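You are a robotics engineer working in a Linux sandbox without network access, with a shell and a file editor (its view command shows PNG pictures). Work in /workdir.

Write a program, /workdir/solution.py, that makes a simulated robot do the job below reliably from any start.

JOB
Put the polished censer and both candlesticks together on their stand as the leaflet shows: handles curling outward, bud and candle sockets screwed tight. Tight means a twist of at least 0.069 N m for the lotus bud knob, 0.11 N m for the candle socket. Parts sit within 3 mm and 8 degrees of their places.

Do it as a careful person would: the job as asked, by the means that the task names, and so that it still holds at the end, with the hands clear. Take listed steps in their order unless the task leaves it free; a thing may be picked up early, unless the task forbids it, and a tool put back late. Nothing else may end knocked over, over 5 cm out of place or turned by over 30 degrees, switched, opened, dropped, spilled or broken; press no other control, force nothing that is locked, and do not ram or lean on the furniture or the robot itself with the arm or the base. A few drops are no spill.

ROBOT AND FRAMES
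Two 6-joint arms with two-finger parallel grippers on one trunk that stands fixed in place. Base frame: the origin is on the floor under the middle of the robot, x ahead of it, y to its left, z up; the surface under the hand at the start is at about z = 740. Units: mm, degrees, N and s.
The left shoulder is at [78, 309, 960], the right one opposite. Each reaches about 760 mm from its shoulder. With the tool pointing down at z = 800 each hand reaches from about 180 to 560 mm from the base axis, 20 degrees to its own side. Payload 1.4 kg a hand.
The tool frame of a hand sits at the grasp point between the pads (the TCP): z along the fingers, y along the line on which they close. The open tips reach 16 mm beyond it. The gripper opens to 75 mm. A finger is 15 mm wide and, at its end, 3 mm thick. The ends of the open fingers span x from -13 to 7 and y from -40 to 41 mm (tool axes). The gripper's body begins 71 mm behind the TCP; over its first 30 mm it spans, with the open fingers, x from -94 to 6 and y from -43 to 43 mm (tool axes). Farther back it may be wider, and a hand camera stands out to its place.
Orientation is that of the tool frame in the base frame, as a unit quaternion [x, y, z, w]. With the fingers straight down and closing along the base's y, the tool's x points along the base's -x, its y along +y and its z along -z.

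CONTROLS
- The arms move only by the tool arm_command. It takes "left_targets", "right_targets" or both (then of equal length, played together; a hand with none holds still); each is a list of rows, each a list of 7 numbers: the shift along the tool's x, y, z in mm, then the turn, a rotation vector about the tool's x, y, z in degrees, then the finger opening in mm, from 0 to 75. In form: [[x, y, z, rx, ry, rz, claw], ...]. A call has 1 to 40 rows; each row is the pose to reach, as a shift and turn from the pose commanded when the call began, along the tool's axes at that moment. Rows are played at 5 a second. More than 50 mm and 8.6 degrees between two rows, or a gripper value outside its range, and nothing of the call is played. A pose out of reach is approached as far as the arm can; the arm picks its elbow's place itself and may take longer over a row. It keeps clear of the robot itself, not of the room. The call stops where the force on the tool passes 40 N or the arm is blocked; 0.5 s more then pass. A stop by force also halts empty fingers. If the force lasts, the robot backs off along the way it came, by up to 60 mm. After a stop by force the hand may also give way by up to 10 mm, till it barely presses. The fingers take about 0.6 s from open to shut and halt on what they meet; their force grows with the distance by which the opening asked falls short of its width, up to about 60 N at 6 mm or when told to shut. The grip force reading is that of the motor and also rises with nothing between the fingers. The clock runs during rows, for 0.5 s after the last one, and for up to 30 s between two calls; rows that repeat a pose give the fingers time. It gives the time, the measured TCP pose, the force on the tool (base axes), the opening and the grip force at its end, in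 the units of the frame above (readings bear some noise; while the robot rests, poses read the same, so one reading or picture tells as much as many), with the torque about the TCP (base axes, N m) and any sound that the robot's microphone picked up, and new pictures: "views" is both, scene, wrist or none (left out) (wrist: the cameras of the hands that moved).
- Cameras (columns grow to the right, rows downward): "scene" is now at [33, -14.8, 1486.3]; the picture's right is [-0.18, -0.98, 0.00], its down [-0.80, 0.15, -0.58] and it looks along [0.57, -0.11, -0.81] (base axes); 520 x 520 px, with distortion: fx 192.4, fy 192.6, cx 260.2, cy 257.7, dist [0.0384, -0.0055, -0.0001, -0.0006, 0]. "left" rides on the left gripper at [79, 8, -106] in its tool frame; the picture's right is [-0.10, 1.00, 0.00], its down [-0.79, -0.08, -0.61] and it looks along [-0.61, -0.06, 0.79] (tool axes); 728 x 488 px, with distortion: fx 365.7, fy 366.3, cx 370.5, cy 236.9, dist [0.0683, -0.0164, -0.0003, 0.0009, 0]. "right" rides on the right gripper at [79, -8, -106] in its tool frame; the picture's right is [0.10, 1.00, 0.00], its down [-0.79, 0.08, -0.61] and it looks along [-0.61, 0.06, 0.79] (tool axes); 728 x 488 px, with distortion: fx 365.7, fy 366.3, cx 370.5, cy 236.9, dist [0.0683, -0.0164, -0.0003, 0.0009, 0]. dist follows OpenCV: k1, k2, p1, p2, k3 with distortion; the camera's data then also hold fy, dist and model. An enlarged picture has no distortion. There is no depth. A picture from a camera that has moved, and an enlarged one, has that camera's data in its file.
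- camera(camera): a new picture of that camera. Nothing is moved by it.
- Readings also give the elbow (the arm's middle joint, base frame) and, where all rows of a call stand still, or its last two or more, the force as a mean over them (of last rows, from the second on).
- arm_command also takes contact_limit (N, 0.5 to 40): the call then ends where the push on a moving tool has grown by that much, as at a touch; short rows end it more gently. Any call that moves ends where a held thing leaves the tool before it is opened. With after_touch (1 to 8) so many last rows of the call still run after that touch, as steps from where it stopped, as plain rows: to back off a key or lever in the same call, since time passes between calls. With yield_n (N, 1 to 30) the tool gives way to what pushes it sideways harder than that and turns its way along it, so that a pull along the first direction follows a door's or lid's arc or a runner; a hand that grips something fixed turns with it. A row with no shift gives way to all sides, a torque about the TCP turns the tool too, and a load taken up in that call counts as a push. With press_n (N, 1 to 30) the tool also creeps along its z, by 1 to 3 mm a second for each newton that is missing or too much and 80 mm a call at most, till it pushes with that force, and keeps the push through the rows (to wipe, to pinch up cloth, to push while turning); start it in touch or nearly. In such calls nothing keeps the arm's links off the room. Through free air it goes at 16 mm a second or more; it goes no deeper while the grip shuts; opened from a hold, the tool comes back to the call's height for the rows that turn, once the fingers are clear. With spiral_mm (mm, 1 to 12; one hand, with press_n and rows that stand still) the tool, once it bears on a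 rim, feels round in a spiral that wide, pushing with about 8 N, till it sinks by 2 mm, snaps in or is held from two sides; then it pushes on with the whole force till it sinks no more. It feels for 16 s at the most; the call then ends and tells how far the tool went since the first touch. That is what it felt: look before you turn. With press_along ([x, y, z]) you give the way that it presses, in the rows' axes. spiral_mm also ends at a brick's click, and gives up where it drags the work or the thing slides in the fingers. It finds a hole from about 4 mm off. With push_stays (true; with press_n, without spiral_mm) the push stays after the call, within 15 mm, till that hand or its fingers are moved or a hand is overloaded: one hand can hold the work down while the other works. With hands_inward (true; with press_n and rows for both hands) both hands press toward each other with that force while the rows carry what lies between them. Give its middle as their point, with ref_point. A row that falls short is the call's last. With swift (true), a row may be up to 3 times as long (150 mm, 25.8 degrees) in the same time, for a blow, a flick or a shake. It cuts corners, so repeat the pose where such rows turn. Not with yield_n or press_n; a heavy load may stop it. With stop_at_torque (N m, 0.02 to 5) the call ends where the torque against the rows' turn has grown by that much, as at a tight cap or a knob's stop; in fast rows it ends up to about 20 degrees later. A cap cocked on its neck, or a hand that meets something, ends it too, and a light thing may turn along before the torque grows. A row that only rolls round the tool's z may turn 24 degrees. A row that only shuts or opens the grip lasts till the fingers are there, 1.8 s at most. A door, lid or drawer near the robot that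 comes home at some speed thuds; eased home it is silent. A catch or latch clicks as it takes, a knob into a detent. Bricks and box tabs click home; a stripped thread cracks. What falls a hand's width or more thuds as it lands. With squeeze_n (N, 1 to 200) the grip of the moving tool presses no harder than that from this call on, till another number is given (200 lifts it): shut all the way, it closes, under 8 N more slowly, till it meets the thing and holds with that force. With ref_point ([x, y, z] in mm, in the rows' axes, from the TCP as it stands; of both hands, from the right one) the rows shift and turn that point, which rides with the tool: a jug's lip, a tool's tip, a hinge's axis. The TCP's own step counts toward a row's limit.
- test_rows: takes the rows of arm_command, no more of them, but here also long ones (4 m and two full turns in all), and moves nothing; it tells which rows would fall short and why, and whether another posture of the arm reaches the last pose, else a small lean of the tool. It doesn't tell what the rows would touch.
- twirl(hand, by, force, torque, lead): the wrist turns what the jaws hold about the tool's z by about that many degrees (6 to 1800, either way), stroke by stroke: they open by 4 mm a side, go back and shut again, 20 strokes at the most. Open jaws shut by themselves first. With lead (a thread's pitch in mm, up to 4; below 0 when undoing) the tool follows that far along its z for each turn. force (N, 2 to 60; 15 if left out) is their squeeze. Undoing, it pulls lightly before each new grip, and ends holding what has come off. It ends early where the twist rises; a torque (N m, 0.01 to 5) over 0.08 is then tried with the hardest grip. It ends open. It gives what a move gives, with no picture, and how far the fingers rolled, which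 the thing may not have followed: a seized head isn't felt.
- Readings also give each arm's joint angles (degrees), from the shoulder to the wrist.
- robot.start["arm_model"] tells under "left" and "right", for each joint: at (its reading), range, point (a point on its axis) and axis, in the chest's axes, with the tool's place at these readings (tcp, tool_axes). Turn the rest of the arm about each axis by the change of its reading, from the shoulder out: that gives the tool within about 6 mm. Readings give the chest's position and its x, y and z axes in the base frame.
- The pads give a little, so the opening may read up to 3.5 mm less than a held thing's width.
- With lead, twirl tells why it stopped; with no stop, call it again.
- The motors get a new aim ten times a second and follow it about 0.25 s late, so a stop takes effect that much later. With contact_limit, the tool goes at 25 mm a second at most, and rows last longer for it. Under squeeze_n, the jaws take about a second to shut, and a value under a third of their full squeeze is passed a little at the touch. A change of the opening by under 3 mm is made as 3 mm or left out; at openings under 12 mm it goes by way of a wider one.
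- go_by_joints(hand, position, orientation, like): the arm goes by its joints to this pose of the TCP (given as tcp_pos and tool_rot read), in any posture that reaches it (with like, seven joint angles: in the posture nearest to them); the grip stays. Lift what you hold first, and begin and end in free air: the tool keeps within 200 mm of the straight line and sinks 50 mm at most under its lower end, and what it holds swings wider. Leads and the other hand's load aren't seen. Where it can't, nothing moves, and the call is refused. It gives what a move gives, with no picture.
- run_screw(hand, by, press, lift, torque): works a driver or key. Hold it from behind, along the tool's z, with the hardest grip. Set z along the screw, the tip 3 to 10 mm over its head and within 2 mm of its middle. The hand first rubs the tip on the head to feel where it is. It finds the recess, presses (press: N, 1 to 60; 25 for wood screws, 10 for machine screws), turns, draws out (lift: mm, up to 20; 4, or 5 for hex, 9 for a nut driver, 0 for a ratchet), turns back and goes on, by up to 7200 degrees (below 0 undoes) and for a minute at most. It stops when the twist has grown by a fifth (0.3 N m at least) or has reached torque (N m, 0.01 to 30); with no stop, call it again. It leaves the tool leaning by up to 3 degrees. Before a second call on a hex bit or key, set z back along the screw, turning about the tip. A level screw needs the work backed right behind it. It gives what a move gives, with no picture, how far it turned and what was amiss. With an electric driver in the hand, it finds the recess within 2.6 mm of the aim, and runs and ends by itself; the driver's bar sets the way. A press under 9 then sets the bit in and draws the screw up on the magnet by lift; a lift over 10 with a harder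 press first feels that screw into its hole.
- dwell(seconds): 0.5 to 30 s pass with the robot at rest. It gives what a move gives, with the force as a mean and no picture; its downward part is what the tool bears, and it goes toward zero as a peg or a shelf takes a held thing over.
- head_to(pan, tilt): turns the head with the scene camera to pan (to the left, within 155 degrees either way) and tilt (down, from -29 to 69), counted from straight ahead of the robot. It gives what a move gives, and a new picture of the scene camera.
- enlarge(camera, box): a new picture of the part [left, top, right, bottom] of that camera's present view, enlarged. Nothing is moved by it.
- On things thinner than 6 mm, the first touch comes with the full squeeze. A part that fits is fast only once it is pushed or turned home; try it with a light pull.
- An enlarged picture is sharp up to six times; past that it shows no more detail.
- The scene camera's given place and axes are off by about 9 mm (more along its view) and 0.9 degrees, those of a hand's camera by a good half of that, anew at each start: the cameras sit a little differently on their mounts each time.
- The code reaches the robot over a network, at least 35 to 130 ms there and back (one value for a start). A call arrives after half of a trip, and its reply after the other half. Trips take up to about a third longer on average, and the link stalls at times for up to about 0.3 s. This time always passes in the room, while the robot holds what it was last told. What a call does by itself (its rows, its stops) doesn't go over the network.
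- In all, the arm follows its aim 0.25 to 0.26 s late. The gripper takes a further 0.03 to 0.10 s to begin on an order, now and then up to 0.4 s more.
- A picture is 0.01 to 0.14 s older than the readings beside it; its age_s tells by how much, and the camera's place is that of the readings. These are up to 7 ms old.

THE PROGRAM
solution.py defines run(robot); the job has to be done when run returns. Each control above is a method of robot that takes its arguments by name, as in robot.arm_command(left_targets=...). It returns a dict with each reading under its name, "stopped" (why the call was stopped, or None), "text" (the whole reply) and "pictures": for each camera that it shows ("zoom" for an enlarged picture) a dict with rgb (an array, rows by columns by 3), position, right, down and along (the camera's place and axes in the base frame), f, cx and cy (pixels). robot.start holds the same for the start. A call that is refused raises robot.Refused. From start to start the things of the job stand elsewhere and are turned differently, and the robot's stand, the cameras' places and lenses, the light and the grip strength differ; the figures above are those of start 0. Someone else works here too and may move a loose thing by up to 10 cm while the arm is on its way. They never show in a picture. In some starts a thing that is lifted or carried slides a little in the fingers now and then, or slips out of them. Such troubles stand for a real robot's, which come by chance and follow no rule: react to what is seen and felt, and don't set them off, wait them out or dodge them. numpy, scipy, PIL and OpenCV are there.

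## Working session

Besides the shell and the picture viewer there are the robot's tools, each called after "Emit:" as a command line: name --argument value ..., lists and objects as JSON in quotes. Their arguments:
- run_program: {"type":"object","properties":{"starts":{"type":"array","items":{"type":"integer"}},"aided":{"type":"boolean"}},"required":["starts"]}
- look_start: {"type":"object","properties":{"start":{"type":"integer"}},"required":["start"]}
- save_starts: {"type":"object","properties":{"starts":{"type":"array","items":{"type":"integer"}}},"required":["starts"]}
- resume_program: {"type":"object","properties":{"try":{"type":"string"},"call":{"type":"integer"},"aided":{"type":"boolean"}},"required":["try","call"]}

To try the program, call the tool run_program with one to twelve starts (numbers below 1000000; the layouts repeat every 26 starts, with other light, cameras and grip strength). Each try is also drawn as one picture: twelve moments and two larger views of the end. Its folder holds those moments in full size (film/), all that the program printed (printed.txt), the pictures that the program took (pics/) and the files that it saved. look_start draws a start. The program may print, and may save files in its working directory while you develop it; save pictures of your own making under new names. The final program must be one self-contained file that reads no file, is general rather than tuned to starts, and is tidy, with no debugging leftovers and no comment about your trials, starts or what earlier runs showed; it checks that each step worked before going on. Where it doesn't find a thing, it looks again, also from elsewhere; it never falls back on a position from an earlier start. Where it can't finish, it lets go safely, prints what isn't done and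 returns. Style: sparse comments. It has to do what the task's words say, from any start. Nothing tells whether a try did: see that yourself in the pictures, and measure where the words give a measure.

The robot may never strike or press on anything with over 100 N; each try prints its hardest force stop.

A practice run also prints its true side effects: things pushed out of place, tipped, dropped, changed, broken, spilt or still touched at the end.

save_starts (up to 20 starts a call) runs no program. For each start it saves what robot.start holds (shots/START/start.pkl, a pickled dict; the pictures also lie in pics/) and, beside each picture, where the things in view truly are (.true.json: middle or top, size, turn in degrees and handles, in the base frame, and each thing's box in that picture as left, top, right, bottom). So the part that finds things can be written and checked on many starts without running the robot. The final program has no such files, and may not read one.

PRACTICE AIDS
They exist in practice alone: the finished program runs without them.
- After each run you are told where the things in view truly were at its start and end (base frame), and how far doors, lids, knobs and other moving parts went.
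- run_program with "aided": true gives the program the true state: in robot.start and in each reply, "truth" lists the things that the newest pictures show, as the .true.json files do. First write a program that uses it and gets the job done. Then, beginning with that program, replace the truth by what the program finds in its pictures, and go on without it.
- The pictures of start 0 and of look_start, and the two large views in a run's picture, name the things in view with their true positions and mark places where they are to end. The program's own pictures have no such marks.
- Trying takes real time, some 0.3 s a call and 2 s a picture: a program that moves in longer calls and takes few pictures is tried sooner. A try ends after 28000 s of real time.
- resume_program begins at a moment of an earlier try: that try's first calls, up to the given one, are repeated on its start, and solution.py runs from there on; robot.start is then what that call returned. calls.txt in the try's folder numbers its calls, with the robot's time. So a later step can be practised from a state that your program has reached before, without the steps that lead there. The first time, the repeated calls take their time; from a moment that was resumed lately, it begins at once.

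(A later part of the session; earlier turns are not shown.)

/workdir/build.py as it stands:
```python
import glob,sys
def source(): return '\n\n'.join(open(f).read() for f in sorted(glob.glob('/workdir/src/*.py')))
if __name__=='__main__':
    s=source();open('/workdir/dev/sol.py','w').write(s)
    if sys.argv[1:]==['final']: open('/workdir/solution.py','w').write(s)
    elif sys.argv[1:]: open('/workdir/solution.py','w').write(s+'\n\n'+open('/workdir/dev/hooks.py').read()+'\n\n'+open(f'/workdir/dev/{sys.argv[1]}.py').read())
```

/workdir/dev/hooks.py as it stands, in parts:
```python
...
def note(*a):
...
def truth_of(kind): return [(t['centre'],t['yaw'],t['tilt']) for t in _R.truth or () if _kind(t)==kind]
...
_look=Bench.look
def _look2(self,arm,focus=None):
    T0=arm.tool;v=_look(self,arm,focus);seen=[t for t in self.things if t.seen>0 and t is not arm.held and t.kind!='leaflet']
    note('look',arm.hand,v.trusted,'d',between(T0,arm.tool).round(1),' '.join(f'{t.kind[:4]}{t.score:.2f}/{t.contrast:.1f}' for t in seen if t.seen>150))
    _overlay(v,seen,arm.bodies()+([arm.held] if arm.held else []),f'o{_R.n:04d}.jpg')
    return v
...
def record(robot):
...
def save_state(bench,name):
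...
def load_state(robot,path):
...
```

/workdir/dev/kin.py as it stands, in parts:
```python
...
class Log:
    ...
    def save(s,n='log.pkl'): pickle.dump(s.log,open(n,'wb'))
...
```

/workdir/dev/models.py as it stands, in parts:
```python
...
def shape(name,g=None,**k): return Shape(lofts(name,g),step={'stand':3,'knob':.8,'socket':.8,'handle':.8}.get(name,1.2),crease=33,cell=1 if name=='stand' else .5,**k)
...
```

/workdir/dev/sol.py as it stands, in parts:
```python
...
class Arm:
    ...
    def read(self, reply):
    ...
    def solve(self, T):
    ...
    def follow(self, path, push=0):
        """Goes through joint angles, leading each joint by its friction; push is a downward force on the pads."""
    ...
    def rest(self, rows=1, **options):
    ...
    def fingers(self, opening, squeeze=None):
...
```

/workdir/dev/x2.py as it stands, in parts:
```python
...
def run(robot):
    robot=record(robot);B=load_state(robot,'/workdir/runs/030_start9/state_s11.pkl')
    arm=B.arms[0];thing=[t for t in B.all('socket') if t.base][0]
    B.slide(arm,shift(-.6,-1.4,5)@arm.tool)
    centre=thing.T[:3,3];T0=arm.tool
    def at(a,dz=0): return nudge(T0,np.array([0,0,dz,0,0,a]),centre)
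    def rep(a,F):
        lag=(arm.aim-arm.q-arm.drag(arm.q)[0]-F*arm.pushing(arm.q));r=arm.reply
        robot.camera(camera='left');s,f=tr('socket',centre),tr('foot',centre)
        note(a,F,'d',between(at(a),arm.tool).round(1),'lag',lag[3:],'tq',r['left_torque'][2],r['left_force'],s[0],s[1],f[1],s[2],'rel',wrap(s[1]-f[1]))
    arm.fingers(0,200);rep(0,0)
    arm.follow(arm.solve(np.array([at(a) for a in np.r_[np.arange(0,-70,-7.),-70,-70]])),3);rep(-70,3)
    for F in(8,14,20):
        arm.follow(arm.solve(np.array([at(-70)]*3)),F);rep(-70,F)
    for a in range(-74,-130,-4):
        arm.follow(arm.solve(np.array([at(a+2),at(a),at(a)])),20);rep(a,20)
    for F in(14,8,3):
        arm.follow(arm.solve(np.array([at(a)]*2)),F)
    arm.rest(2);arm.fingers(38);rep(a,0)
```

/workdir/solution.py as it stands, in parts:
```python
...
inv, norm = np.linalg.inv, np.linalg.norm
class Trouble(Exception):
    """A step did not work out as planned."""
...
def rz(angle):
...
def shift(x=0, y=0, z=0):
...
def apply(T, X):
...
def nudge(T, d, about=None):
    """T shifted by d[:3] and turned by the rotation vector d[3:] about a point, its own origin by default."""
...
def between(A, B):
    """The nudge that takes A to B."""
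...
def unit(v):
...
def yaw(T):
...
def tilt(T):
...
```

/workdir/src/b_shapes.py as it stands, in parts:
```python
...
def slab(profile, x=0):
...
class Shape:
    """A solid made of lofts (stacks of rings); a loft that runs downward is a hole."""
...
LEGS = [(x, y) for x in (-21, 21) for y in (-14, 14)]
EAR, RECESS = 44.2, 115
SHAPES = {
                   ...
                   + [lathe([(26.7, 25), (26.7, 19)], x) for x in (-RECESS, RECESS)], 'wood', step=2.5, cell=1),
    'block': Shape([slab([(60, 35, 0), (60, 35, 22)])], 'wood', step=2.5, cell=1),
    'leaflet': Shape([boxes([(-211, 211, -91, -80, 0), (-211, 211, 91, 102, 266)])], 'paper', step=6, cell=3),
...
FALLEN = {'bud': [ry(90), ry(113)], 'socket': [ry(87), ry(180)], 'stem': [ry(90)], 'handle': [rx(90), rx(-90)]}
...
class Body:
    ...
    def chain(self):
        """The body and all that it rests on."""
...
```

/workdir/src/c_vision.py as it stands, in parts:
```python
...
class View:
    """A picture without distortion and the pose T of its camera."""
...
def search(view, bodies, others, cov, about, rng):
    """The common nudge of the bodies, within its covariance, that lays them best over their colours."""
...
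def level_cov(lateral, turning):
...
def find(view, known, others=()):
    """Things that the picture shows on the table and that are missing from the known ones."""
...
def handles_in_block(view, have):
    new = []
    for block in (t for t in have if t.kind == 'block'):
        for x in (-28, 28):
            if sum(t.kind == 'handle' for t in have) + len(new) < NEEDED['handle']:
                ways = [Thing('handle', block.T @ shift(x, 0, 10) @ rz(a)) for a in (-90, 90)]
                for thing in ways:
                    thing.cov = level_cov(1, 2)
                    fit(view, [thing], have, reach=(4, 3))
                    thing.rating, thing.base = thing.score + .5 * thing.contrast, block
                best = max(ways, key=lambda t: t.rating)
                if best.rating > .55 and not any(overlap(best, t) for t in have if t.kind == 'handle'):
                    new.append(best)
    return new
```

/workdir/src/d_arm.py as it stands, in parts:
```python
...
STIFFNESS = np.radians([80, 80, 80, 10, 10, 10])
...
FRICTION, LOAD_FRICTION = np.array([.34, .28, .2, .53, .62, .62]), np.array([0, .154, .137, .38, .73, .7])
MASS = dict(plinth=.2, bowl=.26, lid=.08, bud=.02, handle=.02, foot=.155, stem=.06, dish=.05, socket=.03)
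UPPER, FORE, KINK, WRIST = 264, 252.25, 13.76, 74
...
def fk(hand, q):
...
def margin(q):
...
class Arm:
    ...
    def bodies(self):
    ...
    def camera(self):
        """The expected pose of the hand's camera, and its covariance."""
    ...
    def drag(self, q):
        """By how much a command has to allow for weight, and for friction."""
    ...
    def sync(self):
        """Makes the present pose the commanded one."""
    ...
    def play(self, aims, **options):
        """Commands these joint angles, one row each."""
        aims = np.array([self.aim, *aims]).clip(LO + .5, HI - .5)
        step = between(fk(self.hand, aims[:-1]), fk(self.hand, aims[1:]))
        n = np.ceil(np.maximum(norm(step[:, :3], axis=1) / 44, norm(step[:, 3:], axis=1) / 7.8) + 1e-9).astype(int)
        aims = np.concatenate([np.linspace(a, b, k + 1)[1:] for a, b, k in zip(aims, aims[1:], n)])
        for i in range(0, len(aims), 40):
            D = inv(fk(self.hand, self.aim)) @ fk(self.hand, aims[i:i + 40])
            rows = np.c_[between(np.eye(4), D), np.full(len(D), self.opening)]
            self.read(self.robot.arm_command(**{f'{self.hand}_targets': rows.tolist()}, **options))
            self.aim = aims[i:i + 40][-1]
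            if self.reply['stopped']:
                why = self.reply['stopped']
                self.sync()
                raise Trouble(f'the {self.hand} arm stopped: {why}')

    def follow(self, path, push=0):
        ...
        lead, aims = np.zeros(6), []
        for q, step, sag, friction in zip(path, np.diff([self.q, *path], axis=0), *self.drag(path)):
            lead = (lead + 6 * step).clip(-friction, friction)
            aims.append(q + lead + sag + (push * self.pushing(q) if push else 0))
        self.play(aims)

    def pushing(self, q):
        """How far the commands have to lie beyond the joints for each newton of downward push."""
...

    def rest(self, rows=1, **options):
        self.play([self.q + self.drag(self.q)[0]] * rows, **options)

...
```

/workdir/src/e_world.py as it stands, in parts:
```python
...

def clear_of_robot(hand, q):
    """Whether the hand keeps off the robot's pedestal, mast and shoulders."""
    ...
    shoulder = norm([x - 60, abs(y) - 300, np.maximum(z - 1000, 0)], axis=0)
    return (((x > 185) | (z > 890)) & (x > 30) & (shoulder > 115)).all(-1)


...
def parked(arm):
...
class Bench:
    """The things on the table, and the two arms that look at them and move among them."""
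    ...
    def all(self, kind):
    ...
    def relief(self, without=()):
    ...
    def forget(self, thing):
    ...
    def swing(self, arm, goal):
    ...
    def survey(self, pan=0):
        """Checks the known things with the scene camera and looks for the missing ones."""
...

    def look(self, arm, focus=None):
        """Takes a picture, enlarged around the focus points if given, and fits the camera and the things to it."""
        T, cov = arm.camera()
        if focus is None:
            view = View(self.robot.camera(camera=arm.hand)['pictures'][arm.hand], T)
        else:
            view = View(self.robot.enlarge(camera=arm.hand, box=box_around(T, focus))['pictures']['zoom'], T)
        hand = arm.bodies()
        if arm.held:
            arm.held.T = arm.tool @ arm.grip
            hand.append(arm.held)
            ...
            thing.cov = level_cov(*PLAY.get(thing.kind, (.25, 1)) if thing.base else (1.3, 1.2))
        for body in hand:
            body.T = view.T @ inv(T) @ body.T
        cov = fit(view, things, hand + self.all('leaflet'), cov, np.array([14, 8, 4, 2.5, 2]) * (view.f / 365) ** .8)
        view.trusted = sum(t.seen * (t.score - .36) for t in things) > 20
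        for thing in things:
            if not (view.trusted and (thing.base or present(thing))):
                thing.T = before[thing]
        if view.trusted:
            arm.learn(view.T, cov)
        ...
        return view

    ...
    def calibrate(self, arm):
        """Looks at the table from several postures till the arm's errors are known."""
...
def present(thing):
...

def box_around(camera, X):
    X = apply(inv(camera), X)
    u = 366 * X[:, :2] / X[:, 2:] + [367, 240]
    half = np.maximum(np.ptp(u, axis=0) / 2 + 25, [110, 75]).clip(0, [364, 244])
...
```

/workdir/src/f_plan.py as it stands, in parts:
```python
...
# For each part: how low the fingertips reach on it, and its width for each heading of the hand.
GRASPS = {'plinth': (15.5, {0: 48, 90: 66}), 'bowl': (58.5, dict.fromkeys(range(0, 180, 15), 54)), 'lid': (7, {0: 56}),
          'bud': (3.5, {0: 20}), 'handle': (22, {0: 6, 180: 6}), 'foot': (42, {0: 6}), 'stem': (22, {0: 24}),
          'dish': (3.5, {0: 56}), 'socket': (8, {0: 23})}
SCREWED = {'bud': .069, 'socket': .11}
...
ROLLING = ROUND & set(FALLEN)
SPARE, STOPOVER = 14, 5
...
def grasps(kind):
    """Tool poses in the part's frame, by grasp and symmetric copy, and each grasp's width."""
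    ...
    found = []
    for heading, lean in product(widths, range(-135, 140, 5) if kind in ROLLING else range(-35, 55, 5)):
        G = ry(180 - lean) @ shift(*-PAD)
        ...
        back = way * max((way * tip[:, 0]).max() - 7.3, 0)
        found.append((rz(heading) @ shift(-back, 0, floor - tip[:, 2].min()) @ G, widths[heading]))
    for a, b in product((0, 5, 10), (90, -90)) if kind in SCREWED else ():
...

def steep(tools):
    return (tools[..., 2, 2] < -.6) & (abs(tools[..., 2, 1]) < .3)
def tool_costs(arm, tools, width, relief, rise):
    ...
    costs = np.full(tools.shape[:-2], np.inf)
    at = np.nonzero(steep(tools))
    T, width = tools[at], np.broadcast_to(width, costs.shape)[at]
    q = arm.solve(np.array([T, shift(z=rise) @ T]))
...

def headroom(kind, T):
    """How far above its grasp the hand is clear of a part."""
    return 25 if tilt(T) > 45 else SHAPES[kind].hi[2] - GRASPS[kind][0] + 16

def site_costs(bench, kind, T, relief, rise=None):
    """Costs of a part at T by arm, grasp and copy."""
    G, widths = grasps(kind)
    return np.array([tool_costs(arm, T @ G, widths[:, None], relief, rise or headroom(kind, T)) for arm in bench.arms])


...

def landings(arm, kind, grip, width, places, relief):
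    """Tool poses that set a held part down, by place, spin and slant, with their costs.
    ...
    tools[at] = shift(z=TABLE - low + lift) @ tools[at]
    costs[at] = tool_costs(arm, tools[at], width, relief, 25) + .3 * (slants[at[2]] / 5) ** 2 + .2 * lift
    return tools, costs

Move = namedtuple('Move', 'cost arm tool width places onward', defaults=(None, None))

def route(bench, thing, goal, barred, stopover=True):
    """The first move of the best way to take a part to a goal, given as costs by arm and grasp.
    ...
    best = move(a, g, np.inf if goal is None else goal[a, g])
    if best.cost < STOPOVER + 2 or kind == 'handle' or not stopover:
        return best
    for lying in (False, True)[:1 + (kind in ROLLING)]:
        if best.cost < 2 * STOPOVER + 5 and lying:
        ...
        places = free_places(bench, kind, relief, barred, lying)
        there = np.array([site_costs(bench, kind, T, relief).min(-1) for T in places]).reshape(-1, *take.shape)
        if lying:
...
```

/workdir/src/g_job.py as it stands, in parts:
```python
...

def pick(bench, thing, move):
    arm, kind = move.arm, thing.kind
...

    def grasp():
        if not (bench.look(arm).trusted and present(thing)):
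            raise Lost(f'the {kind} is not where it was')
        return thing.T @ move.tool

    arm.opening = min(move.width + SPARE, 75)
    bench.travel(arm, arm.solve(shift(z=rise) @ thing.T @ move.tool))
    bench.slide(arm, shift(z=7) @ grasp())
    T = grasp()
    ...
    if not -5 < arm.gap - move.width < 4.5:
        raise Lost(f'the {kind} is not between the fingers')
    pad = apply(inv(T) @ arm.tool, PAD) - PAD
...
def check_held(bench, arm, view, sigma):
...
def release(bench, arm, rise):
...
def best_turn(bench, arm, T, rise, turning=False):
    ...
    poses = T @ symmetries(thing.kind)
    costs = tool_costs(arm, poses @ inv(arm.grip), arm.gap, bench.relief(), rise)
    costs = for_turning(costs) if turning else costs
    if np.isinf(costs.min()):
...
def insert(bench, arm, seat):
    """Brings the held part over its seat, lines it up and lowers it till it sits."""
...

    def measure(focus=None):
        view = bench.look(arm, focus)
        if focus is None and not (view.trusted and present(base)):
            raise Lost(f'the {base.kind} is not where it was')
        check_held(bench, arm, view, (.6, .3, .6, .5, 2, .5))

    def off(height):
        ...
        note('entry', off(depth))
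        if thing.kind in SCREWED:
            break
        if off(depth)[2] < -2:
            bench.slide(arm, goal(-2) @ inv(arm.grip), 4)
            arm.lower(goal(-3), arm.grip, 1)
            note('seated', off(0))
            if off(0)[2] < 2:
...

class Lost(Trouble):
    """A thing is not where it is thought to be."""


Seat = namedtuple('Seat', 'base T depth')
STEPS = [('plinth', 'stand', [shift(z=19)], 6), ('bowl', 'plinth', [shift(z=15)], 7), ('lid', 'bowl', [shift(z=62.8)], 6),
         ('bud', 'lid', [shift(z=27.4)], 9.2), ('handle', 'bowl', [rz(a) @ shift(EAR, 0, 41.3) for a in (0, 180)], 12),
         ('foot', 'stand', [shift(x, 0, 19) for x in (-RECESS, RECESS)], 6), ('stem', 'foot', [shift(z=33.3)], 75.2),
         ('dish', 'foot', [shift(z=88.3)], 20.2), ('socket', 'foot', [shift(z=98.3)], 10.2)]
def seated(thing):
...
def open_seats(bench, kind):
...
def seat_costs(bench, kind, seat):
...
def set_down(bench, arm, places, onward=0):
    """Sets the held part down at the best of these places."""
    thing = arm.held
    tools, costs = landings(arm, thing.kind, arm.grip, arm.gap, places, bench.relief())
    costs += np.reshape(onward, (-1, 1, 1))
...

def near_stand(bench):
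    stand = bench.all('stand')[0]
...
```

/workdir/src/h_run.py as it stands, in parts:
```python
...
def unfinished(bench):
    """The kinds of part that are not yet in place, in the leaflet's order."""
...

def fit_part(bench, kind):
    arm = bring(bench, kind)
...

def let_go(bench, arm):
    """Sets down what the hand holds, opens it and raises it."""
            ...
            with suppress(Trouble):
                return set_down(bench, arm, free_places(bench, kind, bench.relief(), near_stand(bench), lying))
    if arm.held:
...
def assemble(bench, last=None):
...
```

```bash
cd /workdir; grep -v STATE $(ls -d runs/* | tail -1)/log.txt | cut -c1-200
```

```text
[660 998s] 0 0 d [-0.8  1.2 -0.8  0.2  0.3  0.1] lag [-0.17  0.06  0.01] tq 0.01 [-1.2, 0.8, -0.2] [388.0, 181.0, 872.0] 19.00 -142.00 0 rel 161.00
[662 1001s] -70 3 d [-0.3 -0.8 -1.9 -0.1  0.5  0.5] lag [0.54 0.48 1.16] tq 0.09 [-4.5, 1.8, 1.1] [388.0, 181.0, 872.0] -50.00 -142.00 0 rel 92.00
[664 1002s] -70 8 d [-0.2  0.9 -1.7  0.1  0.3  0.2] lag [-0.61 -0.61  0.67] tq 0.01 [3.8, -1.2, 6.6] [388.0, 181.0, 872.0] -50.00 -142.00 0 rel 92.00
[666 1004s] -70 14 d [-1.1 -0.2 -2.6 -0.   0.4 -0. ] lag [ 0.   -0.02  0.33] tq 0.10 [3.9, -1.1, 10.7] [388.0, 181.0, 872.0] -51.00 -142.00 0 rel 91.00
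[668 1005s] -70 20 d [-0.9  1.  -3.4  0.1  0.4  0.2] lag [ 1.12 -0.67  0.29] tq 0.03 [0.0, 0.0, 11.8] [388.0, 181.0, 872.0] -51.00 -142.00 0 rel 91.00
[670 1006s] -74 20 d [-1.4 -0.4 -3.5 -0.2  0.5 -0.1] lag [1.15 0.38 0.52] tq 0.09 [-1.1, 0.2, 11.4] [388.0, 181.0, 872.0] -55.00 -142.00 0 rel 87.00
[672 1008s] -78 20 d [-1.5 -0.7 -3.5 -0.1  0.4  0. ] lag [1.17 0.46 0.71] tq 0.13 [-1.7, 1.0, 10.6] [388.0, 181.0, 872.0] -59.00 -142.00 0 rel 83.00
[674 1009s] -82 20 d [-1.7 -0.7 -3.7 -0.2  0.5  0.3] lag [1.21 0.46 0.91] tq 0.08 [-2.6, 0.6, 11.8] [388.0, 181.0, 872.0] -61.00 -146.00 0 rel 85.00
[676 1010s] -86 20 d [-1.6 -0.6 -3.7 -0.2  0.5  0.1] lag [1.19 0.38 0.7 ] tq 0.15 [-1.2, -0.2, 11.2] [388.0, 182.0, 872.0] -65.00 -146.00 0 rel 81.00
[678 1012s] -90 20 d [-1.5 -0.6 -3.6 -0.3  0.6  0.4] lag [1.19 0.35 0.91] tq 0.17 [0.3, 0.5, 12.6] [388.0, 182.0, 872.0] -69.00 -146.00 0 rel 77.00
[680 1013s] -94 20 d [-1.6 -0.6 -3.7 -0.2  0.6  0.6] lag [1.18 0.42 1.15] tq 0.18 [-0.9, -0.8, 13.1] [388.0, 182.0, 872.0] -73.00 -147.00 0 rel 74.00
[682 1014s] -98 20 d [-1.6 -0.7 -3.6 -0.3  0.6  0.7] lag [1.16 0.29 1.28] tq 0.22 [-0.6, -0.3, 13.2] [388.0, 182.0, 872.0] -77.00 -147.00 0 rel 70.00
[684 1016s] -102 20 d [-1.7 -0.9 -3.6 -0.3  0.7  1.2] lag [1.16 0.24 1.71] tq 0.28 [-0.2, -0.8, 12.9] [388.0, 182.0, 872.0] -80.00 -148.00 0 rel 68.00
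[686 1017s] -106 20 d [-1.9 -1.1 -3.6 -0.3  0.7  1.3] lag [1.17 0.2  1.88] tq 0.29 [0.6, -0.3, 12.9] [388.0, 182.0, 872.0] -84.00 -148.00 0 rel 64.00
[688 1018s] -110 20 d [-2.1 -1.3 -3.6 -0.3  0.8  1.3] lag [1.14 0.11 1.95] tq 0.35 [1.9, -1.7, 13.8] [387.0, 182.0, 872.0] -88.00 -151.00 0 rel 63.00
[690 1020s] -114 20 d [-2.1 -1.6 -3.6 -0.2  0.8  1.3] lag [1.15 0.04 2.02] tq 0.32 [0.7, -0.9, 13.1] [387.0, 182.0, 872.0] -92.00 -155.00 0 rel 63.00
[692 1021s] -118 20 d [-2.  -1.1 -3.7 -0.2  0.8  1.6] lag [ 1.1  -0.08  2.12] tq 0.32 [0.6, -2.0, 15.2] [388.0, 182.0, 872.0] -96.00 -158.00 0 rel 62.00
[694 1022s] -122 20 d [-2.3 -0.9 -4.  -0.3  0.8  1.6] lag [ 1.23 -0.22  2.14] tq 0.34 [1.5, -1.9, 14.9] [388.0, 182.0, 872.0] -100.00 -162.00 0 rel 62.00
[696 1024s] -126 20 d [-2.3 -1.3 -3.7 -0.3  0.8  1.7] lag [ 1.17 -0.34  2.27] tq 0.36 [0.5, -1.7, 12.3] [388.0, 182.0, 872.0] -104.00 -165.00 0 rel 61.00
[702 1029s] -126 0 d [-1.   0.6 -1.6 -0.1  0.5  0.8] lag [ 0.   -0.02  0.  ] tq -0.04 [-0.5, -0.1, -0.8] [387.0, 182.0, 872.0] -105.00 -166.00 0 rel 61.00
```

```bash
cd /workdir
python - <<'EOF'
s=open('/workdir/dev/x2.py').read()
i=s.index("    for F in(8,14,20)")
s=s[:i]+'''    arm.follow(arm.solve(np.array([at(-70)]*2)),10)
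    arm.follow(arm.solve(np.array([at(-70)]*2)),20)
    arm.follow(arm.solve(np.array([at(a) for a in np.r_[np.arange(-70,-110,-7.),-110,-110]])),20);rep(-110,20)
    a=-110
    for F in(24,28,31,34):
        for k in range(3):
            a-=4
            arm.follow(arm.solve(np.array([at(a+2),at(a),at(a)])),F);rep(a,F)
    for F in(24,14,8,3):
        arm.follow(arm.solve(np.array([at(a)]*2)),F)
    arm.rest(2);arm.fingers(38);rep(a,0)
'''
open('/workdir/dev/x2.py','w').write(s)
EOF
python build.py x2
```

```text
(no output)
```

Emit:
resume_program --try "runs/030_start9" --call 657 --aided true

```text
start 9: the program ran to its end; ended at 1028 s after 40 calls; force stops 0; side effects: none; picture: runs/032_start9/film.png
truly, at the start (base frame, mm): altar stand middle [406.0, 67.0, 752.0], turned -80.0 degrees; censer plinth middle [584.0, 146.0, 751.0], turned 170.0 degrees; censer bowl middle [325.0, -369.0, 774.0], turned 82.0 degrees; censer lid middle [417.0, -223.0, 758.0], turned -113.0 degrees; censer handle middle [549.0, 364.0, 779.0], turned -1.0 degrees; candlestick foot middle [309.0, 387.0, 794.0], turned -98.0 degrees; candlestick stem middle [408.0, 423.0, 767.0], turned 60.0 degrees; wax dish middle [407.0, 345.0, 746.0], turned -121.0 degrees; censer handle middle [548.0, 308.0, 779.0], turned -1.0 degrees; candlestick foot middle [508.0, -301.0, 794.0], turned -130.0 degrees; candlestick stem middle [681.0, -209.0, 767.0], turned -177.0 degrees; wax dish middle [585.0, -142.0, 746.0], turned -176.0 degrees; lotus bud knob middle [570.0, 63.0, 750.0], turned 43.0 degrees; candle socket middle [288.0, 170.0, 751.0], turned 17.0 degrees; candle socket middle [273.0, -95.0, 751.0], turned -135.0 degrees; handle block middle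 [539.0, 337.0, 751.0], turned -91.0 degrees
truly, at the end (base frame, mm): altar stand middle [406.0, 67.0, 752.0], turned -80.0 degrees; censer plinth middle [407.0, 68.0, 769.0], turned 100.0 degrees; censer bowl middle [406.0, 68.0, 807.0], turned 100.0 degrees; censer lid middle [406.0, 68.0, 854.0], turned -88.0 degrees; censer handle middle [549.0, 364.0, 779.0], turned -1.0 degrees; candlestick foot middle [387.0, 181.0, 812.0], turned 170.0 degrees; candlestick stem middle [387.0, 181.0, 819.0], turned -33.0 degrees; wax dish middle [387.0, 181.0, 853.0], turned 164.0 degrees; censer handle middle [416.0, 15.0, 843.0], turned -78.0 degrees; candlestick foot middle [425.0, -46.0, 812.0], turned -89.0 degrees; candlestick stem middle [425.0, -45.0, 819.0], turned -140.0 degrees; wax dish middle [424.0, -46.0, 853.0], turned -152.0 degrees; lotus bud knob middle [570.0, 63.0, 750.0], turned 43.0 degrees; candle socket middle [288.0, 170.0, 751.0], turned 17.0 degrees; candle socket middle [387.0, 181.0, 872.0], turned -132.0 degrees; handle block middle [539.0, 336.0, 751.0], turned -91.0 degrees
```

```bash
cd /workdir; grep -v STATE $(ls -d runs/* | tail -1)/log.txt | cut -c1-200
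```

```text
[660 998s] 0 0 d [-0.7  1.2 -0.7  0.2  0.2  0.1] lag [-0.12  0.1  -0.  ] tq 0.00 [-0.7, -0.8, 0.2] [388.0, 181.0, 872.0] 19.00 -142.00 0 rel 161.00
[662 1001s] -70 3 d [-0.5 -0.8 -1.8 -0.2  0.5  0.6] lag [0.61 0.38 1.18] tq 0.09 [-4.7, 2.4, 1.8] [388.0, 181.0, 872.0] -50.00 -142.00 0 rel 92.00
[666 1006s] -110 20 d [-2.6 -1.5 -3.7 -0.3  0.8  1.8] lag [1.26 0.46 2.45] tq 0.34 [0.3, -0.5, 16.0] [387.0, 182.0, 872.0] -89.00 -150.00 0 rel 61.00
[668 1007s] -114 24 d [-2.9 -1.5 -4.  -0.4  0.9  1.8] lag [ 1.31 -0.06  2.31] tq 0.34 [-0.8, 0.7, 15.9] [387.0, 182.0, 872.0] -93.00 -153.00 0 rel 60.00
[670 1008s] -118 24 d [-2.8 -1.6 -4.  -0.3  0.9  1.6] lag [ 1.28 -0.12  2.21] tq 0.32 [0.2, 0.3, 17.0] [387.0, 182.0, 872.0] -97.00 -157.00 0 rel 60.00
[672 1010s] -122 24 d [-2.4 -1.5 -4.2 -0.3  0.9  1.4] lag [ 1.26 -0.22  2.02] tq 0.33 [-1.8, -1.5, 16.3] [388.0, 182.0, 872.0] -101.00 -161.00 0 rel 60.00
[674 1011s] -126 28 d [-3.2 -1.8 -4.9 -0.4  0.9  1.4] lag [ 1.59 -0.33  2.03] tq 0.27 [-0.7, -1.1, 20.0] [387.0, 182.0, 872.0] -105.00 -164.00 0 rel 59.00
[676 1012s] -130 28 d [-2.9 -1.3 -4.9 -0.5  1.   1.8] lag [ 1.59 -0.51  2.27] tq 0.36 [0.6, -1.6, 19.7] [387.0, 182.0, 872.0] -108.00 -167.00 0 rel 59.00
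[678 1014s] -134 28 d [-3.6 -2.  -5.  -0.5  1.1  1.7] lag [ 1.53 -0.65  2.31] tq 0.38 [0.2, -1.5, 19.5] [387.0, 181.0, 872.0] -112.00 -171.00 0 rel 59.00
[680 1015s] -138 31 d [-5.  -0.4 -7.  -0.4  1.4  1.8] lag [ 2.01 -0.78  2.13] tq 0.34 [-0.7, -2.0, 22.1] [387.0, 181.0, 872.0] -115.00 -173.00 0 rel 58.00
[682 1016s] -142 31 d [-5.2 -1.7 -7.1 -0.5  1.4  1.6] lag [ 1.99 -0.93  2.12] tq 0.36 [0.1, -0.5, 22.0] [387.0, 181.0, 872.0] -118.00 -176.00 0 rel 58.00
[684 1018s] -146 31 d [-5.1 -0.5 -7.6 -0.6  1.5  1.6] lag [ 2.05 -1.13  1.92] tq 0.33 [0.0, -1.9, 21.7] [387.0, 181.0, 872.0] -121.00 -179.00 0 rel 58.00
[686 1019s] -150 34 d [-6.6 -1.7 -8.9 -0.4  1.8  1.5] lag [ 2.37 -1.11  1.97] tq 0.32 [-0.1, 0.7, 23.2] [387.0, 181.0, 872.0] -124.00 178.00 0 rel 58.00
[688 1020s] -154 34 d [-6.   0.5 -9.2 -0.4  1.8  1.9] lag [ 2.46 -1.12  2.1 ] tq 0.40 [0.2, -0.4, 23.8] [387.0, 182.0, 872.0] -127.00 175.00 0 rel 58.00
[690 1022s] -158 34 d [-7.1 -1.2 -9.2 -0.4  1.9  1.8] lag [ 2.44 -1.18  2.24] tq 0.39 [1.6, -1.2, 23.7] [387.0, 181.0, 872.0] -131.00 172.00 0 rel 57.00
[697 1028s] -158 0 d [-2.9  0.7 -3.9 -0.4  1.2  0.4] lag [-0.14  0.01  0.01] tq 0.02 [-3.5, 0.9, -1.0] [387.0, 181.0, 872.0] -132.00 170.00 0 rel 58.00
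```

```bash
cd /workdir; grep -n "" runs/025_start9/log.txt | sed -n '/bring handle/,/DONE handle/p' | cut -c1-150 | head -12; python - <<'EOF'
from PIL import Image
import glob
a=Image.open('/workdir/runs/025_start9/o0183.jpg').crop((150,60,600,400)).resize((900,680),Image.LANCZOS)
b=Image.open('/workdir/runs/025_start9/s0215.jpg').crop((430,290,680,460)).resize((1000,680),Image.LANCZOS)
W=Image.new('RGB',(1900,680));W.paste(a,(0,0));W.paste(b,(900,0));W.resize((1425,510),Image.LANCZOS).save('/workdir/v/a.png')
EOF
```

```text
98:[172 232s] bring handle left 0.29 [530.73 316.88 778.88] None
99:[175 243s] look left True d [-0.2  0.2  0.5  0.1 -0.1 -0.1] bloc0.75/1.0 hand0.55/1.0 hand0.61/0.8
100:[177 246s] look left True d [ 0.1  0.1  0.1  0.1  0.  -0. ] bloc0.65/1.0 hand0.68/0.9 hand0.60/0.8
101:[180 249s] look left True d [ 0.1 -0.4 -0.1 -0.  -0.  -0. ] bloc0.65/1.0 hand0.70/1.0 hand0.58/0.8
102:[181 250s] picked handle [-0.07 -0.63 -0.1   0.12  0.43  1.13] 5.50 6
103:[183 252s] look left True d [-0.4 -0.3 -0.2 -0.   0.2  0. ] bloc0.68/1.0 hand0.60/0.8
104:[183 252s] held handle 0.67/0.9 seen 159 gap 5.5 d [ 0.35 -0.08 -0.25  0.29  1.11  0.21]
105:[185 258s] look left True d [ 2.  -0.1  0.1 -0.3 -0.2  0.1] stan0.85/0.9 stem0.78/1.0 dish0.67/0.7 lid0.75/0.8 bowl0.68/0.8 sock0.68/1.0
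106:[185 258s] held handle 0.63/0.7 seen 186 gap 5.5 d [-0.07  0.04 -0.15 -0.07  0.14  0.11]
107:[187 260s] look left True d [-0.6 -0.5  0.3 -0.1  0.1 -0.2] stan0.83/0.9 dish0.65/0.7 lid0.73/0.7 bowl0.69/0.6 sock0.70/1.0
108:[187 260s] held handle 0.55/0.5 seen 185 gap 5.5 d [ 0.08 -0.03 -0.1  -0.02  0.26  0.07]
109:[187 260s] over [ 0.23 -1.45  6.79  0.34 -0.01 -0.56]
```

View /workdir/v/a.png

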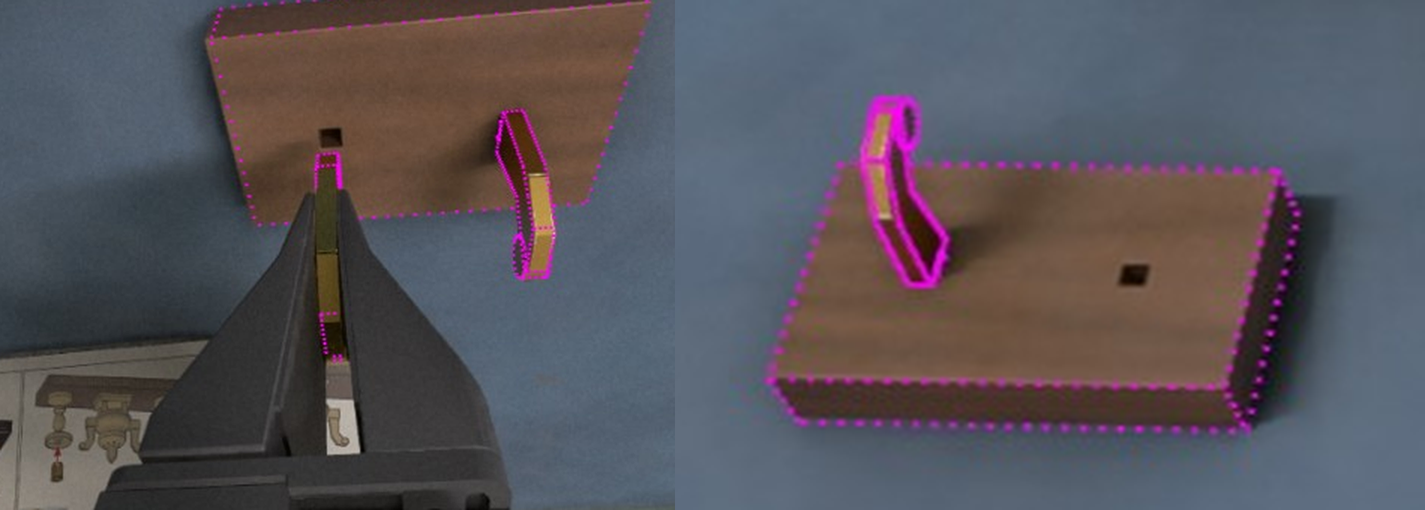

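```bash
cd /workdir; python - <<'EOF'
def sub(f,a,b):
    s=open(f).read();assert s.count(a)==1,(f,a,s.count(a));open(f,'w').write(s.replace(a,b))
sub('src/b_shapes.py',"    'block': Shape([slab([(60, 35, 0), (60, 35, 22)])], 'wood', step=2.5, cell=1),",
"    'block': Shape([slab([(60, 35, 0), (60, 35, 22)])] + [slab([(3.4, 3.4, 22), (3.4, 3.4, 9)], x) for x in HOLES],\n                   'wood', step=2, cell=1),")
sub('src/b_shapes.py',"EAR, RECESS = 44.2, 115","EAR, RECESS, HOLES = 44.2, 115, (-28, 28)")
sub('src/c_vision.py',"        for x in (-28, 28):","        for x in HOLES:")
sub('src/c_vision.py',"@ rz(a)) for a in (-90, 90)]","@ rz(a)) for a in range(0, 360, 90)]")
sub('src/d_arm.py',"MASS = dict(plinth=.2, bowl=.26, lid=.08, bud=.02, handle=.02, foot=.155, stem=.06, dish=.05, socket=.03)",
"MASS = dict(stand=.5, plinth=.2, bowl=.26, lid=.08, bud=.02, handle=.02, foot=.155, stem=.06, dish=.05, socket=.03)")
sub('src/e_world.py','''    def look(self, arm, focus=None):
        """Takes a picture, enlarged around the focus points if given, and fits the camera and the things to it."""
        T, cov = arm.camera()
        if focus is None:
            view = View(self.robot.camera(camera=arm.hand)['pictures'][arm.hand], T)
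        else:
            view = View(self.robot.enlarge(camera=arm.hand, box=box_around(T, focus))['pictures']['zoom'], T)
''','''    def look(self, arm, sought=None):
        """Takes a picture and fits the camera and the things to it; the sought thing may be farther off."""
        T, cov = arm.camera()
        view = View(self.robot.camera(camera=arm.hand)['pictures'][arm.hand], T)
''')
sub('src/e_world.py','''        for body in hand:
            body.T = view.T @ inv(T) @ body.T
''','''        for body in hand:
            body.T = view.T @ inv(T) @ body.T
        if sought in things and not sought.base:
            sought.cov = level_cov(2.5, 8 if sought.kind in FALLEN else 2)
            others = [t for t in things + hand if t is not sought]
            d = search(view, [sought], others, sought.cov, sought.centre, self.rng)
            sought.T = nudge(sought.T, d, sought.centre)
''')
s=open('src/e_world.py').read();s=s[:s.index('\n\ndef box_around')];open('src/e_world.py','w').write(s)

s=open('src/f_plan.py').read()
s=s.replace("""GRASPS = {'plinth': (15.5, {0: 48, 90: 66}), 'bowl': (58.5, dict.fromkeys(range(0, 180, 15), 54)), 'lid': (7, {0: 56}),
          'bud': (3.5, {0: 20}), 'handle': (22, {0: 6, 180: 6}), 'foot': (42, {0: 6}), 'stem': (22, {0: 24}),
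          'dish': (3.5, {0: 56}), 'socket': (8, {0: 23})}""","""GRASPS = {'stand': (20.3, {-90: 52, 90: 52}), 'plinth': (15.5, {0: 48, 90: 66}),
          'bowl': (58.5, dict.fromkeys(range(0, 180, 15), 54)), 'lid': (7, {0: 56}), 'bud': (3.5, {0: 20}),
          'handle': (22, {0: 6, 180: 6}), 'foot': (42, {0: 6}), 'stem': (22, {0: 24}), 'dish': (3.5, {0: 56}),
          'socket': (8, {0: 22})}
WALL = shift(62.5)""")
s=s.replace("""    for heading, lean in product(widths, range(-135, 140, 5) if kind in ROLLING else range(-35, 55, 5)):""","""    leans = range(-135, 140, 5) if kind in ROLLING else range(-10 if kind == 'stand' else -35, 55, 5)
    for heading, lean in product(widths, leans):""")
s=s.replace("""        found.append((rz(heading) @ shift(-back, 0, floor - tip[:, 2].min()) @ G, widths[heading]))""","""        G = rz(heading) @ shift(-back, 0, floor - tip[:, 2].min()) @ G
        found.append((WALL @ G if kind == 'stand' else G, widths[heading]))""")
i=s.index('def steep');j=s.index('def headroom')
s=s[:i]+'''def steep(tools, slack):
    return (tools[..., 2, 2] < -.6 + .04 * slack) & (abs(tools[..., 2, 1]) < .3 + .05 * slack)


def tool_costs(arm, tools, width, relief, rise, slack=False):
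    """How awkward each tool pose is to reach from above; infinite where it cannot be done.

    Plans keep a reserve, which slack frees once the part is in the hand.
    """
    costs = np.full(tools.shape[:-2], np.inf)
    at = np.nonzero(steep(tools, slack))
    T, width = tools[at], np.broadcast_to(width, costs.shape)[at]
    q = arm.solve(np.array([T, shift(z=rise) @ T]))
    room, bend = margin(q).min(0), np.nan_to_num(q[..., 2]).min(0) - KINK
    ok = (room > 5 - 3 * slack) & (bend > 16 - 6 * slack)
    T, q, width, at = T[ok], q[0, ok], width[ok], tuple(i[ok] for i in at)
    lean = np.degrees(np.arctan2(-T[:, 2, 0], -T[:, 2, 2]))
    cost = ((np.maximum(14 - room[ok], 0) / 6) ** 2 + (np.maximum(50 - bend[ok], 0) / 18) ** 2 + (q[:, 4] / 50) ** 2
            + (q[:, 5] / 110) ** 2 + ((lean - 12) / 30) ** 2 + (T[:, 2, 1] / .2) ** 2)
    if len(T):
        fingers, hand = relief.room(T, np.minimum(width + SPARE, 75))
        wide = relief.room(T, width + SPARE + 10)[0]
        fingers = np.minimum(fingers, relief.room(T, width)[0])
        cost += (np.maximum(25 - hand, 0) / 12) ** 2 + 2 * (wide < 1.5)
        clear = (fingers > 1.5 - 1.5 * slack) & (hand > 8 - 4 * slack) & clear_of_robot(arm.hand, q, 10 - 10 * slack)
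        costs[at] = np.where(clear, cost, np.inf)
    return costs


'''+s[j:]
s=s.replace("def landings(arm, kind, grip, width, places, relief):","def landings(arm, kind, grip, width, places, relief, slack=False):")
s=s.replace("at = np.nonzero(steep(tools))\n    low","at = np.nonzero(steep(tools, slack))\n    low")
s=s.replace("tool_costs(arm, tools[at], width, relief, 25) + .3","tool_costs(arm, tools[at], width, relief, 25, slack) + .3")
s=s.replace('''    """Costs of a part at T by arm, grasp and copy."""
    G, widths = grasps(kind)
    return np.array([tool_costs(arm, T @ G, widths[:, None], relief, rise or headroom(kind, T)) for arm in bench.arms])
''','''    """Costs of a part at T, or at each of several like poses, by arm, grasp and copy."""
    G, widths = grasps(kind)
    tools, rise = T[..., None, None, :, :] @ G, rise or headroom(kind, T)
    return np.stack([tool_costs(arm, tools, widths[:, None], relief, rise) for arm in bench.arms], -3)
''')
s=s.replace("return 25 if tilt(T) > 45 else","return 25 if (tilt(T) > 45).any() else")
s=s.replace("        there = np.array([site_costs(bench, kind, T, relief).min(-1) for T in places]).reshape(-1, *take.shape)","        there = site_costs(bench, kind, places, relief).min(-1)")
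s=s.replace('''    if best.cost < STOPOVER + 2 or kind == 'handle' or not stopover:
        return best
''','''    if best.cost < STOPOVER + 2 or not stopover:
        return best
    if kind == 'handle':
        for seat in free_holes(bench, thing):
            there = site_costs(bench, kind, seat.base.T @ seat.T, relief).min(-1)
            a, g = np.unravel_index((take + there).argmin(), take.shape)
            best = min(best, move(a, g, there[a, g] + STOPOVER + (there + goal).min(), seat), key=lambda m: m.cost)
        return best
''')
s=s.replace('''Move = namedtuple(''','''def free_holes(bench, handle):
    """The ways in which a handle could be stood in the block, to be taken again from its other side."""
    return [Seat(block, shift(x, 0, 10) @ rz(a), 12) for block in bench.all('block') for x in HOLES
            if all(t is handle or norm(apply(inv(block.T) @ t.T, np.array([0, 0, 0.])) - (x, 0, 10)) > 15 for t in bench.all('handle'))
            for a in range(0, 360, 90)]


Seat = namedtuple('Seat', 'base T depth')
Move = namedtuple(''')
open('src/f_plan.py','w').write(s)
sub('src/e_world.py','''def clear_of_robot(hand, q):''','''def clear_of_robot(hand, q, room):''')
sub('src/e_world.py',"(((x > 185) | (z > 890)) & (x > 30) & (shoulder > 115))","(((x > 178 + room) | (z > 885 + room)) & (x > 30) & (shoulder > 105 + room))")

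s=open('src/g_job.py').read()
s=s.replace("Seat = namedtuple('Seat', 'base T depth')\n","")
s=s.replace('''    def grasp():
        if not (bench.look(arm).trusted and present(thing)):
            raise Lost(f'the {kind} is not where it was')
        return thing.T @ move.tool
''','''    def grasp(sought=None):
        expect(bench, arm, thing, bench.look(arm, sought))
        return thing.T @ move.tool
''').replace("shift(z=7) @ grasp())","shift(z=7) @ grasp(thing))")
s=s.replace('''def pick(''','''def expect(bench, arm, thing, view):
    """Makes sure that the picture shows the thing where it should be, or else looks for it afresh."""
    if not (view.trusted and present(thing)):
        bench.forget(thing)
        bench.things += find(view, bench.things, arm.bodies())
        raise Trouble(f'the {thing.kind} is not where it was')


def pick(''')
s=s.replace("arm.gap, bench.relief(), rise)\n    costs = for","arm.gap, bench.relief(), rise, True)\n    costs = for")
s=s.replace('''    def measure(focus=None):
        view = bench.look(arm, focus)
        if focus is None and not (view.trusted and present(base)):
            raise Lost(f'the {base.kind} is not where it was')
        check_held(bench, arm, view, (.6, .3, .6, .5, 2, .5))
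''','''    def measure():
        view = bench.look(arm)
        check_held(bench, arm, view, (.6, .3, .6, .5, 2, .5))
        expect(bench, arm, base.chain()[-1] if base.kind == 'foot' else base, view)
''')
s=s.replace('''        if thing.kind in SCREWED:
            break
        if off(depth)[2] < -2:
''','''        if off(depth)[2] < -2:
            if thing.kind in SCREWED:
                break
''')
s=s.replace('''

class Lost(Trouble):
    """A thing is not where it is thought to be."""
''','''

def screw(bench, arm):
    """Turns the held part home in strokes, pressing down so that its base does not turn along."""
    thing, width, hold = arm.held, arm.gap, inv(arm.grip)
    angles = np.arange(-77, 78, 7)
    tools = thing.T @ shift(z=1) @ rz(angles) @ hold
    blocked = np.isinf(tool_costs(arm, tools, width, bench.relief(), 6, True))
    first, last = angles[blocked & (angles < 0)].max(initial=-99), angles[blocked & (angles > 0)].min(initial=99)
    inside = (angles > first) & (angles < last)
    back, angles = arm.solve(tools[inside]), angles[inside]
    push = min(20, 68 / norm(between(fk(arm.hand, arm.q), fk(arm.hand, arm.q + arm.pushing(arm.q)))[:3]))
    arm.follow(arm.solve(shift(z=3) @ tools[inside][angles <= 0][::-1]), 3)
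    twists = []
    while len(twists) * np.ptp(angles) < 2700:
        arm.held = None
        arm.rest(2)
        arm.fingers(width + SPARE + 2)
        arm.follow(back[[*range(len(back)), -1]])
        arm.fingers(0)
        if abs(arm.gap - width) > 3:
            bench.forget(thing)
            raise Trouble(f'the {thing.kind} has come off its thread')
        arm.follow(back[[-1, -1, -1, *range(len(back))[::-1], 0]], np.r_[np.linspace(0, push, 4)[1:], np.full(len(back) + 1, push)])
        twists.append(arm.twist(unit(back[0] - back[1]) * norm(back[0] - back[1]) / 7, push))
        note('twist', len(twists), twists[-1], arm.reply[arm.hand + '_torque'][2], arm.reply[arm.hand + '_force'], between(tools[inside][0], arm.tool).round(1), (arm.aim - arm.q - arm.drag(arm.q)[0] - push * arm.pushing(arm.q)))
        arm.follow(np.array([arm.q] * 3), np.linspace(push, 0, 4)[1:])
        gained = np.array(twists) - min(np.median(twists), FREE_TWIST)
        if gained[-1] > 1.6 * SCREWED[thing.kind] or (gained > 1.2 * SCREWED[thing.kind]).sum() > 2:
            arm.held, thing.tight = thing, True
            return
    raise Trouble(f'the {thing.kind} does not come tight')
''')
s=s.replace("raise Lost(f'the {kind} is not between the fingers')","bench.forget(thing)\n        raise Trouble(f'the {kind} is not between the fingers')")
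s=s.replace("raise Lost(","raise Trouble(")
s=s.replace("landings(arm, thing.kind, arm.grip, arm.gap, places, bench.relief())","landings(arm, thing.kind, arm.grip, arm.gap, places, bench.relief(), True)")
i=s.index('def near_stand')
s=s[:i]+'''def near(stands):
    """Tells whether a part would stand in the way of a stand at one of these poses."""
    def barred(kind, X):
        return (abs(apply(inv(stands), X[None])[..., 0, :2]) < np.array([155, 48]) + KEEP_OFF.get(kind, 60)).all(-1).any()
    return barred


KEEP_OFF = dict(foot=90, bowl=80)
FREE_TWIST = .2


def bring(bench, kind):
    """Takes a part of this kind one move nearer to its seat."""
    options, barred = [], near(np.array([t.T for t in bench.all('stand')]))
    for seat in open_seats(bench, kind):
        goal = seat_costs(bench, kind, seat)
        options += [(route(bench, t, goal, barred, False), t, seat, goal) for t in bench.all(kind) if not seated(t)]
    if not options:
        raise Trouble(f'no {kind} is to be seen')
    if min(move.cost for move, *_ in options) > STOPOVER + 2:
        options = [(route(bench, t, goal, barred), t, seat, goal) for _, t, seat, goal in options]
    move, thing, seat, _ = min(options, key=lambda option: option[0].cost)
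    if np.isinf(move.cost):
        raise Trouble(f'the {kind} is out of reach')
    arm = move.arm
    note('bring', kind, arm.hand, move.cost, thing.centre, move.places is not None)
    pick(bench, thing, move)
    if move.places is not None and kind != 'handle':
        return set_down(bench, arm, move.places, move.onward)
    insert(bench, arm, move.places or seat)
    if kind in SCREWED:
        screw(bench, arm)
    release(bench, arm, headroom(kind, thing.T))
    expect(bench, arm, thing, bench.look(arm))
    note('DONE', kind, thing.score, thing.centre, truth_of(kind))
'''
open('src/g_job.py','w').write(s)
sub('src/d_arm.py','''        for q, step, sag, friction in zip(path, np.diff([self.q, *path], axis=0), *self.drag(path)):
            lead = (lead + 6 * step).clip(-friction, friction)
            aims.append(q + lead + sag + (push * self.pushing(q) if push else 0))
''','''        steps, pushes = np.diff([self.q, *path], axis=0), np.broadcast_to(push, len(path))
        for q, step, force, sag, friction in zip(path, steps, pushes, *self.drag(path)):
            lead = (lead + 6 * step).clip(-friction, friction)
            aims.append(q + lead + sag + (force * self.pushing(q) if force else 0))
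''')
sub('src/d_arm.py','''    def rest(''','''    def twist(self, way, push):
        """The torque in N m with which the wrist works along a turn; way gives the joints' shares in it."""
        lag = self.aim - self.q - self.drag(self.q)[0] - push * self.pushing(self.q)
        return (way * STIFFNESS * lag)[3:].sum()

    def rest(''')
s=open('src/h_run.py').read()
i=s.index('def fit_part');j=s.index('def let_go')
s=s[:i]+s[j:]
s=s.replace("fit_part(","bring(").replace("near_stand(bench), lying","near(np.array([t.T for t in bench.all('stand')])), lying")
open('src/h_run.py','w').write(s)
s=open('dev/hooks.py').read()
s=s.replace("def _look2(self,arm,focus=None):","def _look2(self,arm,focus=None):")
open('dev/hooks.py','w').write(s)
EOF
cat > dev/x1.py <<'EOF'
def run(robot):
    robot=record(robot);B=Bench(robot)
    for a in B.arms: B.swing(a,parked(a));a.sync()
    v=B.survey()
    for a in B.arms: B.calibrate(a);note(a.hand,a.errors)
    save_state(B,'cal')
    for kind,nxt in zip([s[0] for s in STEPS],[s[0] for s in STEPS[1:]]+[None]):
        assemble(B,nxt)
        save_state(B,kind)
        if kind in unfinished(B): STEPS[:]=[s for s in STEPS if s[0]!=kind];note('GAVE UP',kind)
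EOF
python build.py x1; cat > dev/t_h.py <<'EOF'
import sys,os;sys.path.insert(0,'/workdir/dev');os.chdir('/tmp')
exec(open('/workdir/solution.py').read())
import types
_R=types.SimpleNamespace(n=0,t=0)
B=load_state(None,'/workdir/runs/025_start14/state_lid.pkl')
for t in B.all('handle'):
    print(t.centre,yaw(t.T),site_costs(B,'handle',t.T,B.relief([t])).min(-1).reshape(2,2,-1).min(-1).ravel())
    for seat in open_seats(B,'handle'):
        goal=seat_costs(B,'handle',seat);m=route(B,t,goal,None)
        print('  ',goal.reshape(2,2,-1).min(-1).ravel(),m.cost,m.places and m.places.T[:3,3])
EOF
OPENBLAS_NUM_THREADS=1 python dev/t_h.py
```

```text
[501.88 322.45 778.64] 6.040583685529628 [0.01  inf  inf  inf]
   [8.6  1.02 1.02  inf] 7.616197108335361 [-28.   0.  10.]
   [ inf  inf  inf 0.61] inf None
[498.11 378.29 778.73] 4.812544779547292 [0.01  inf  inf  inf]
   [8.6  1.02 1.02  inf] 7.622567309142958 [28.  0. 10.]
   [ inf  inf  inf 0.61] inf None
```

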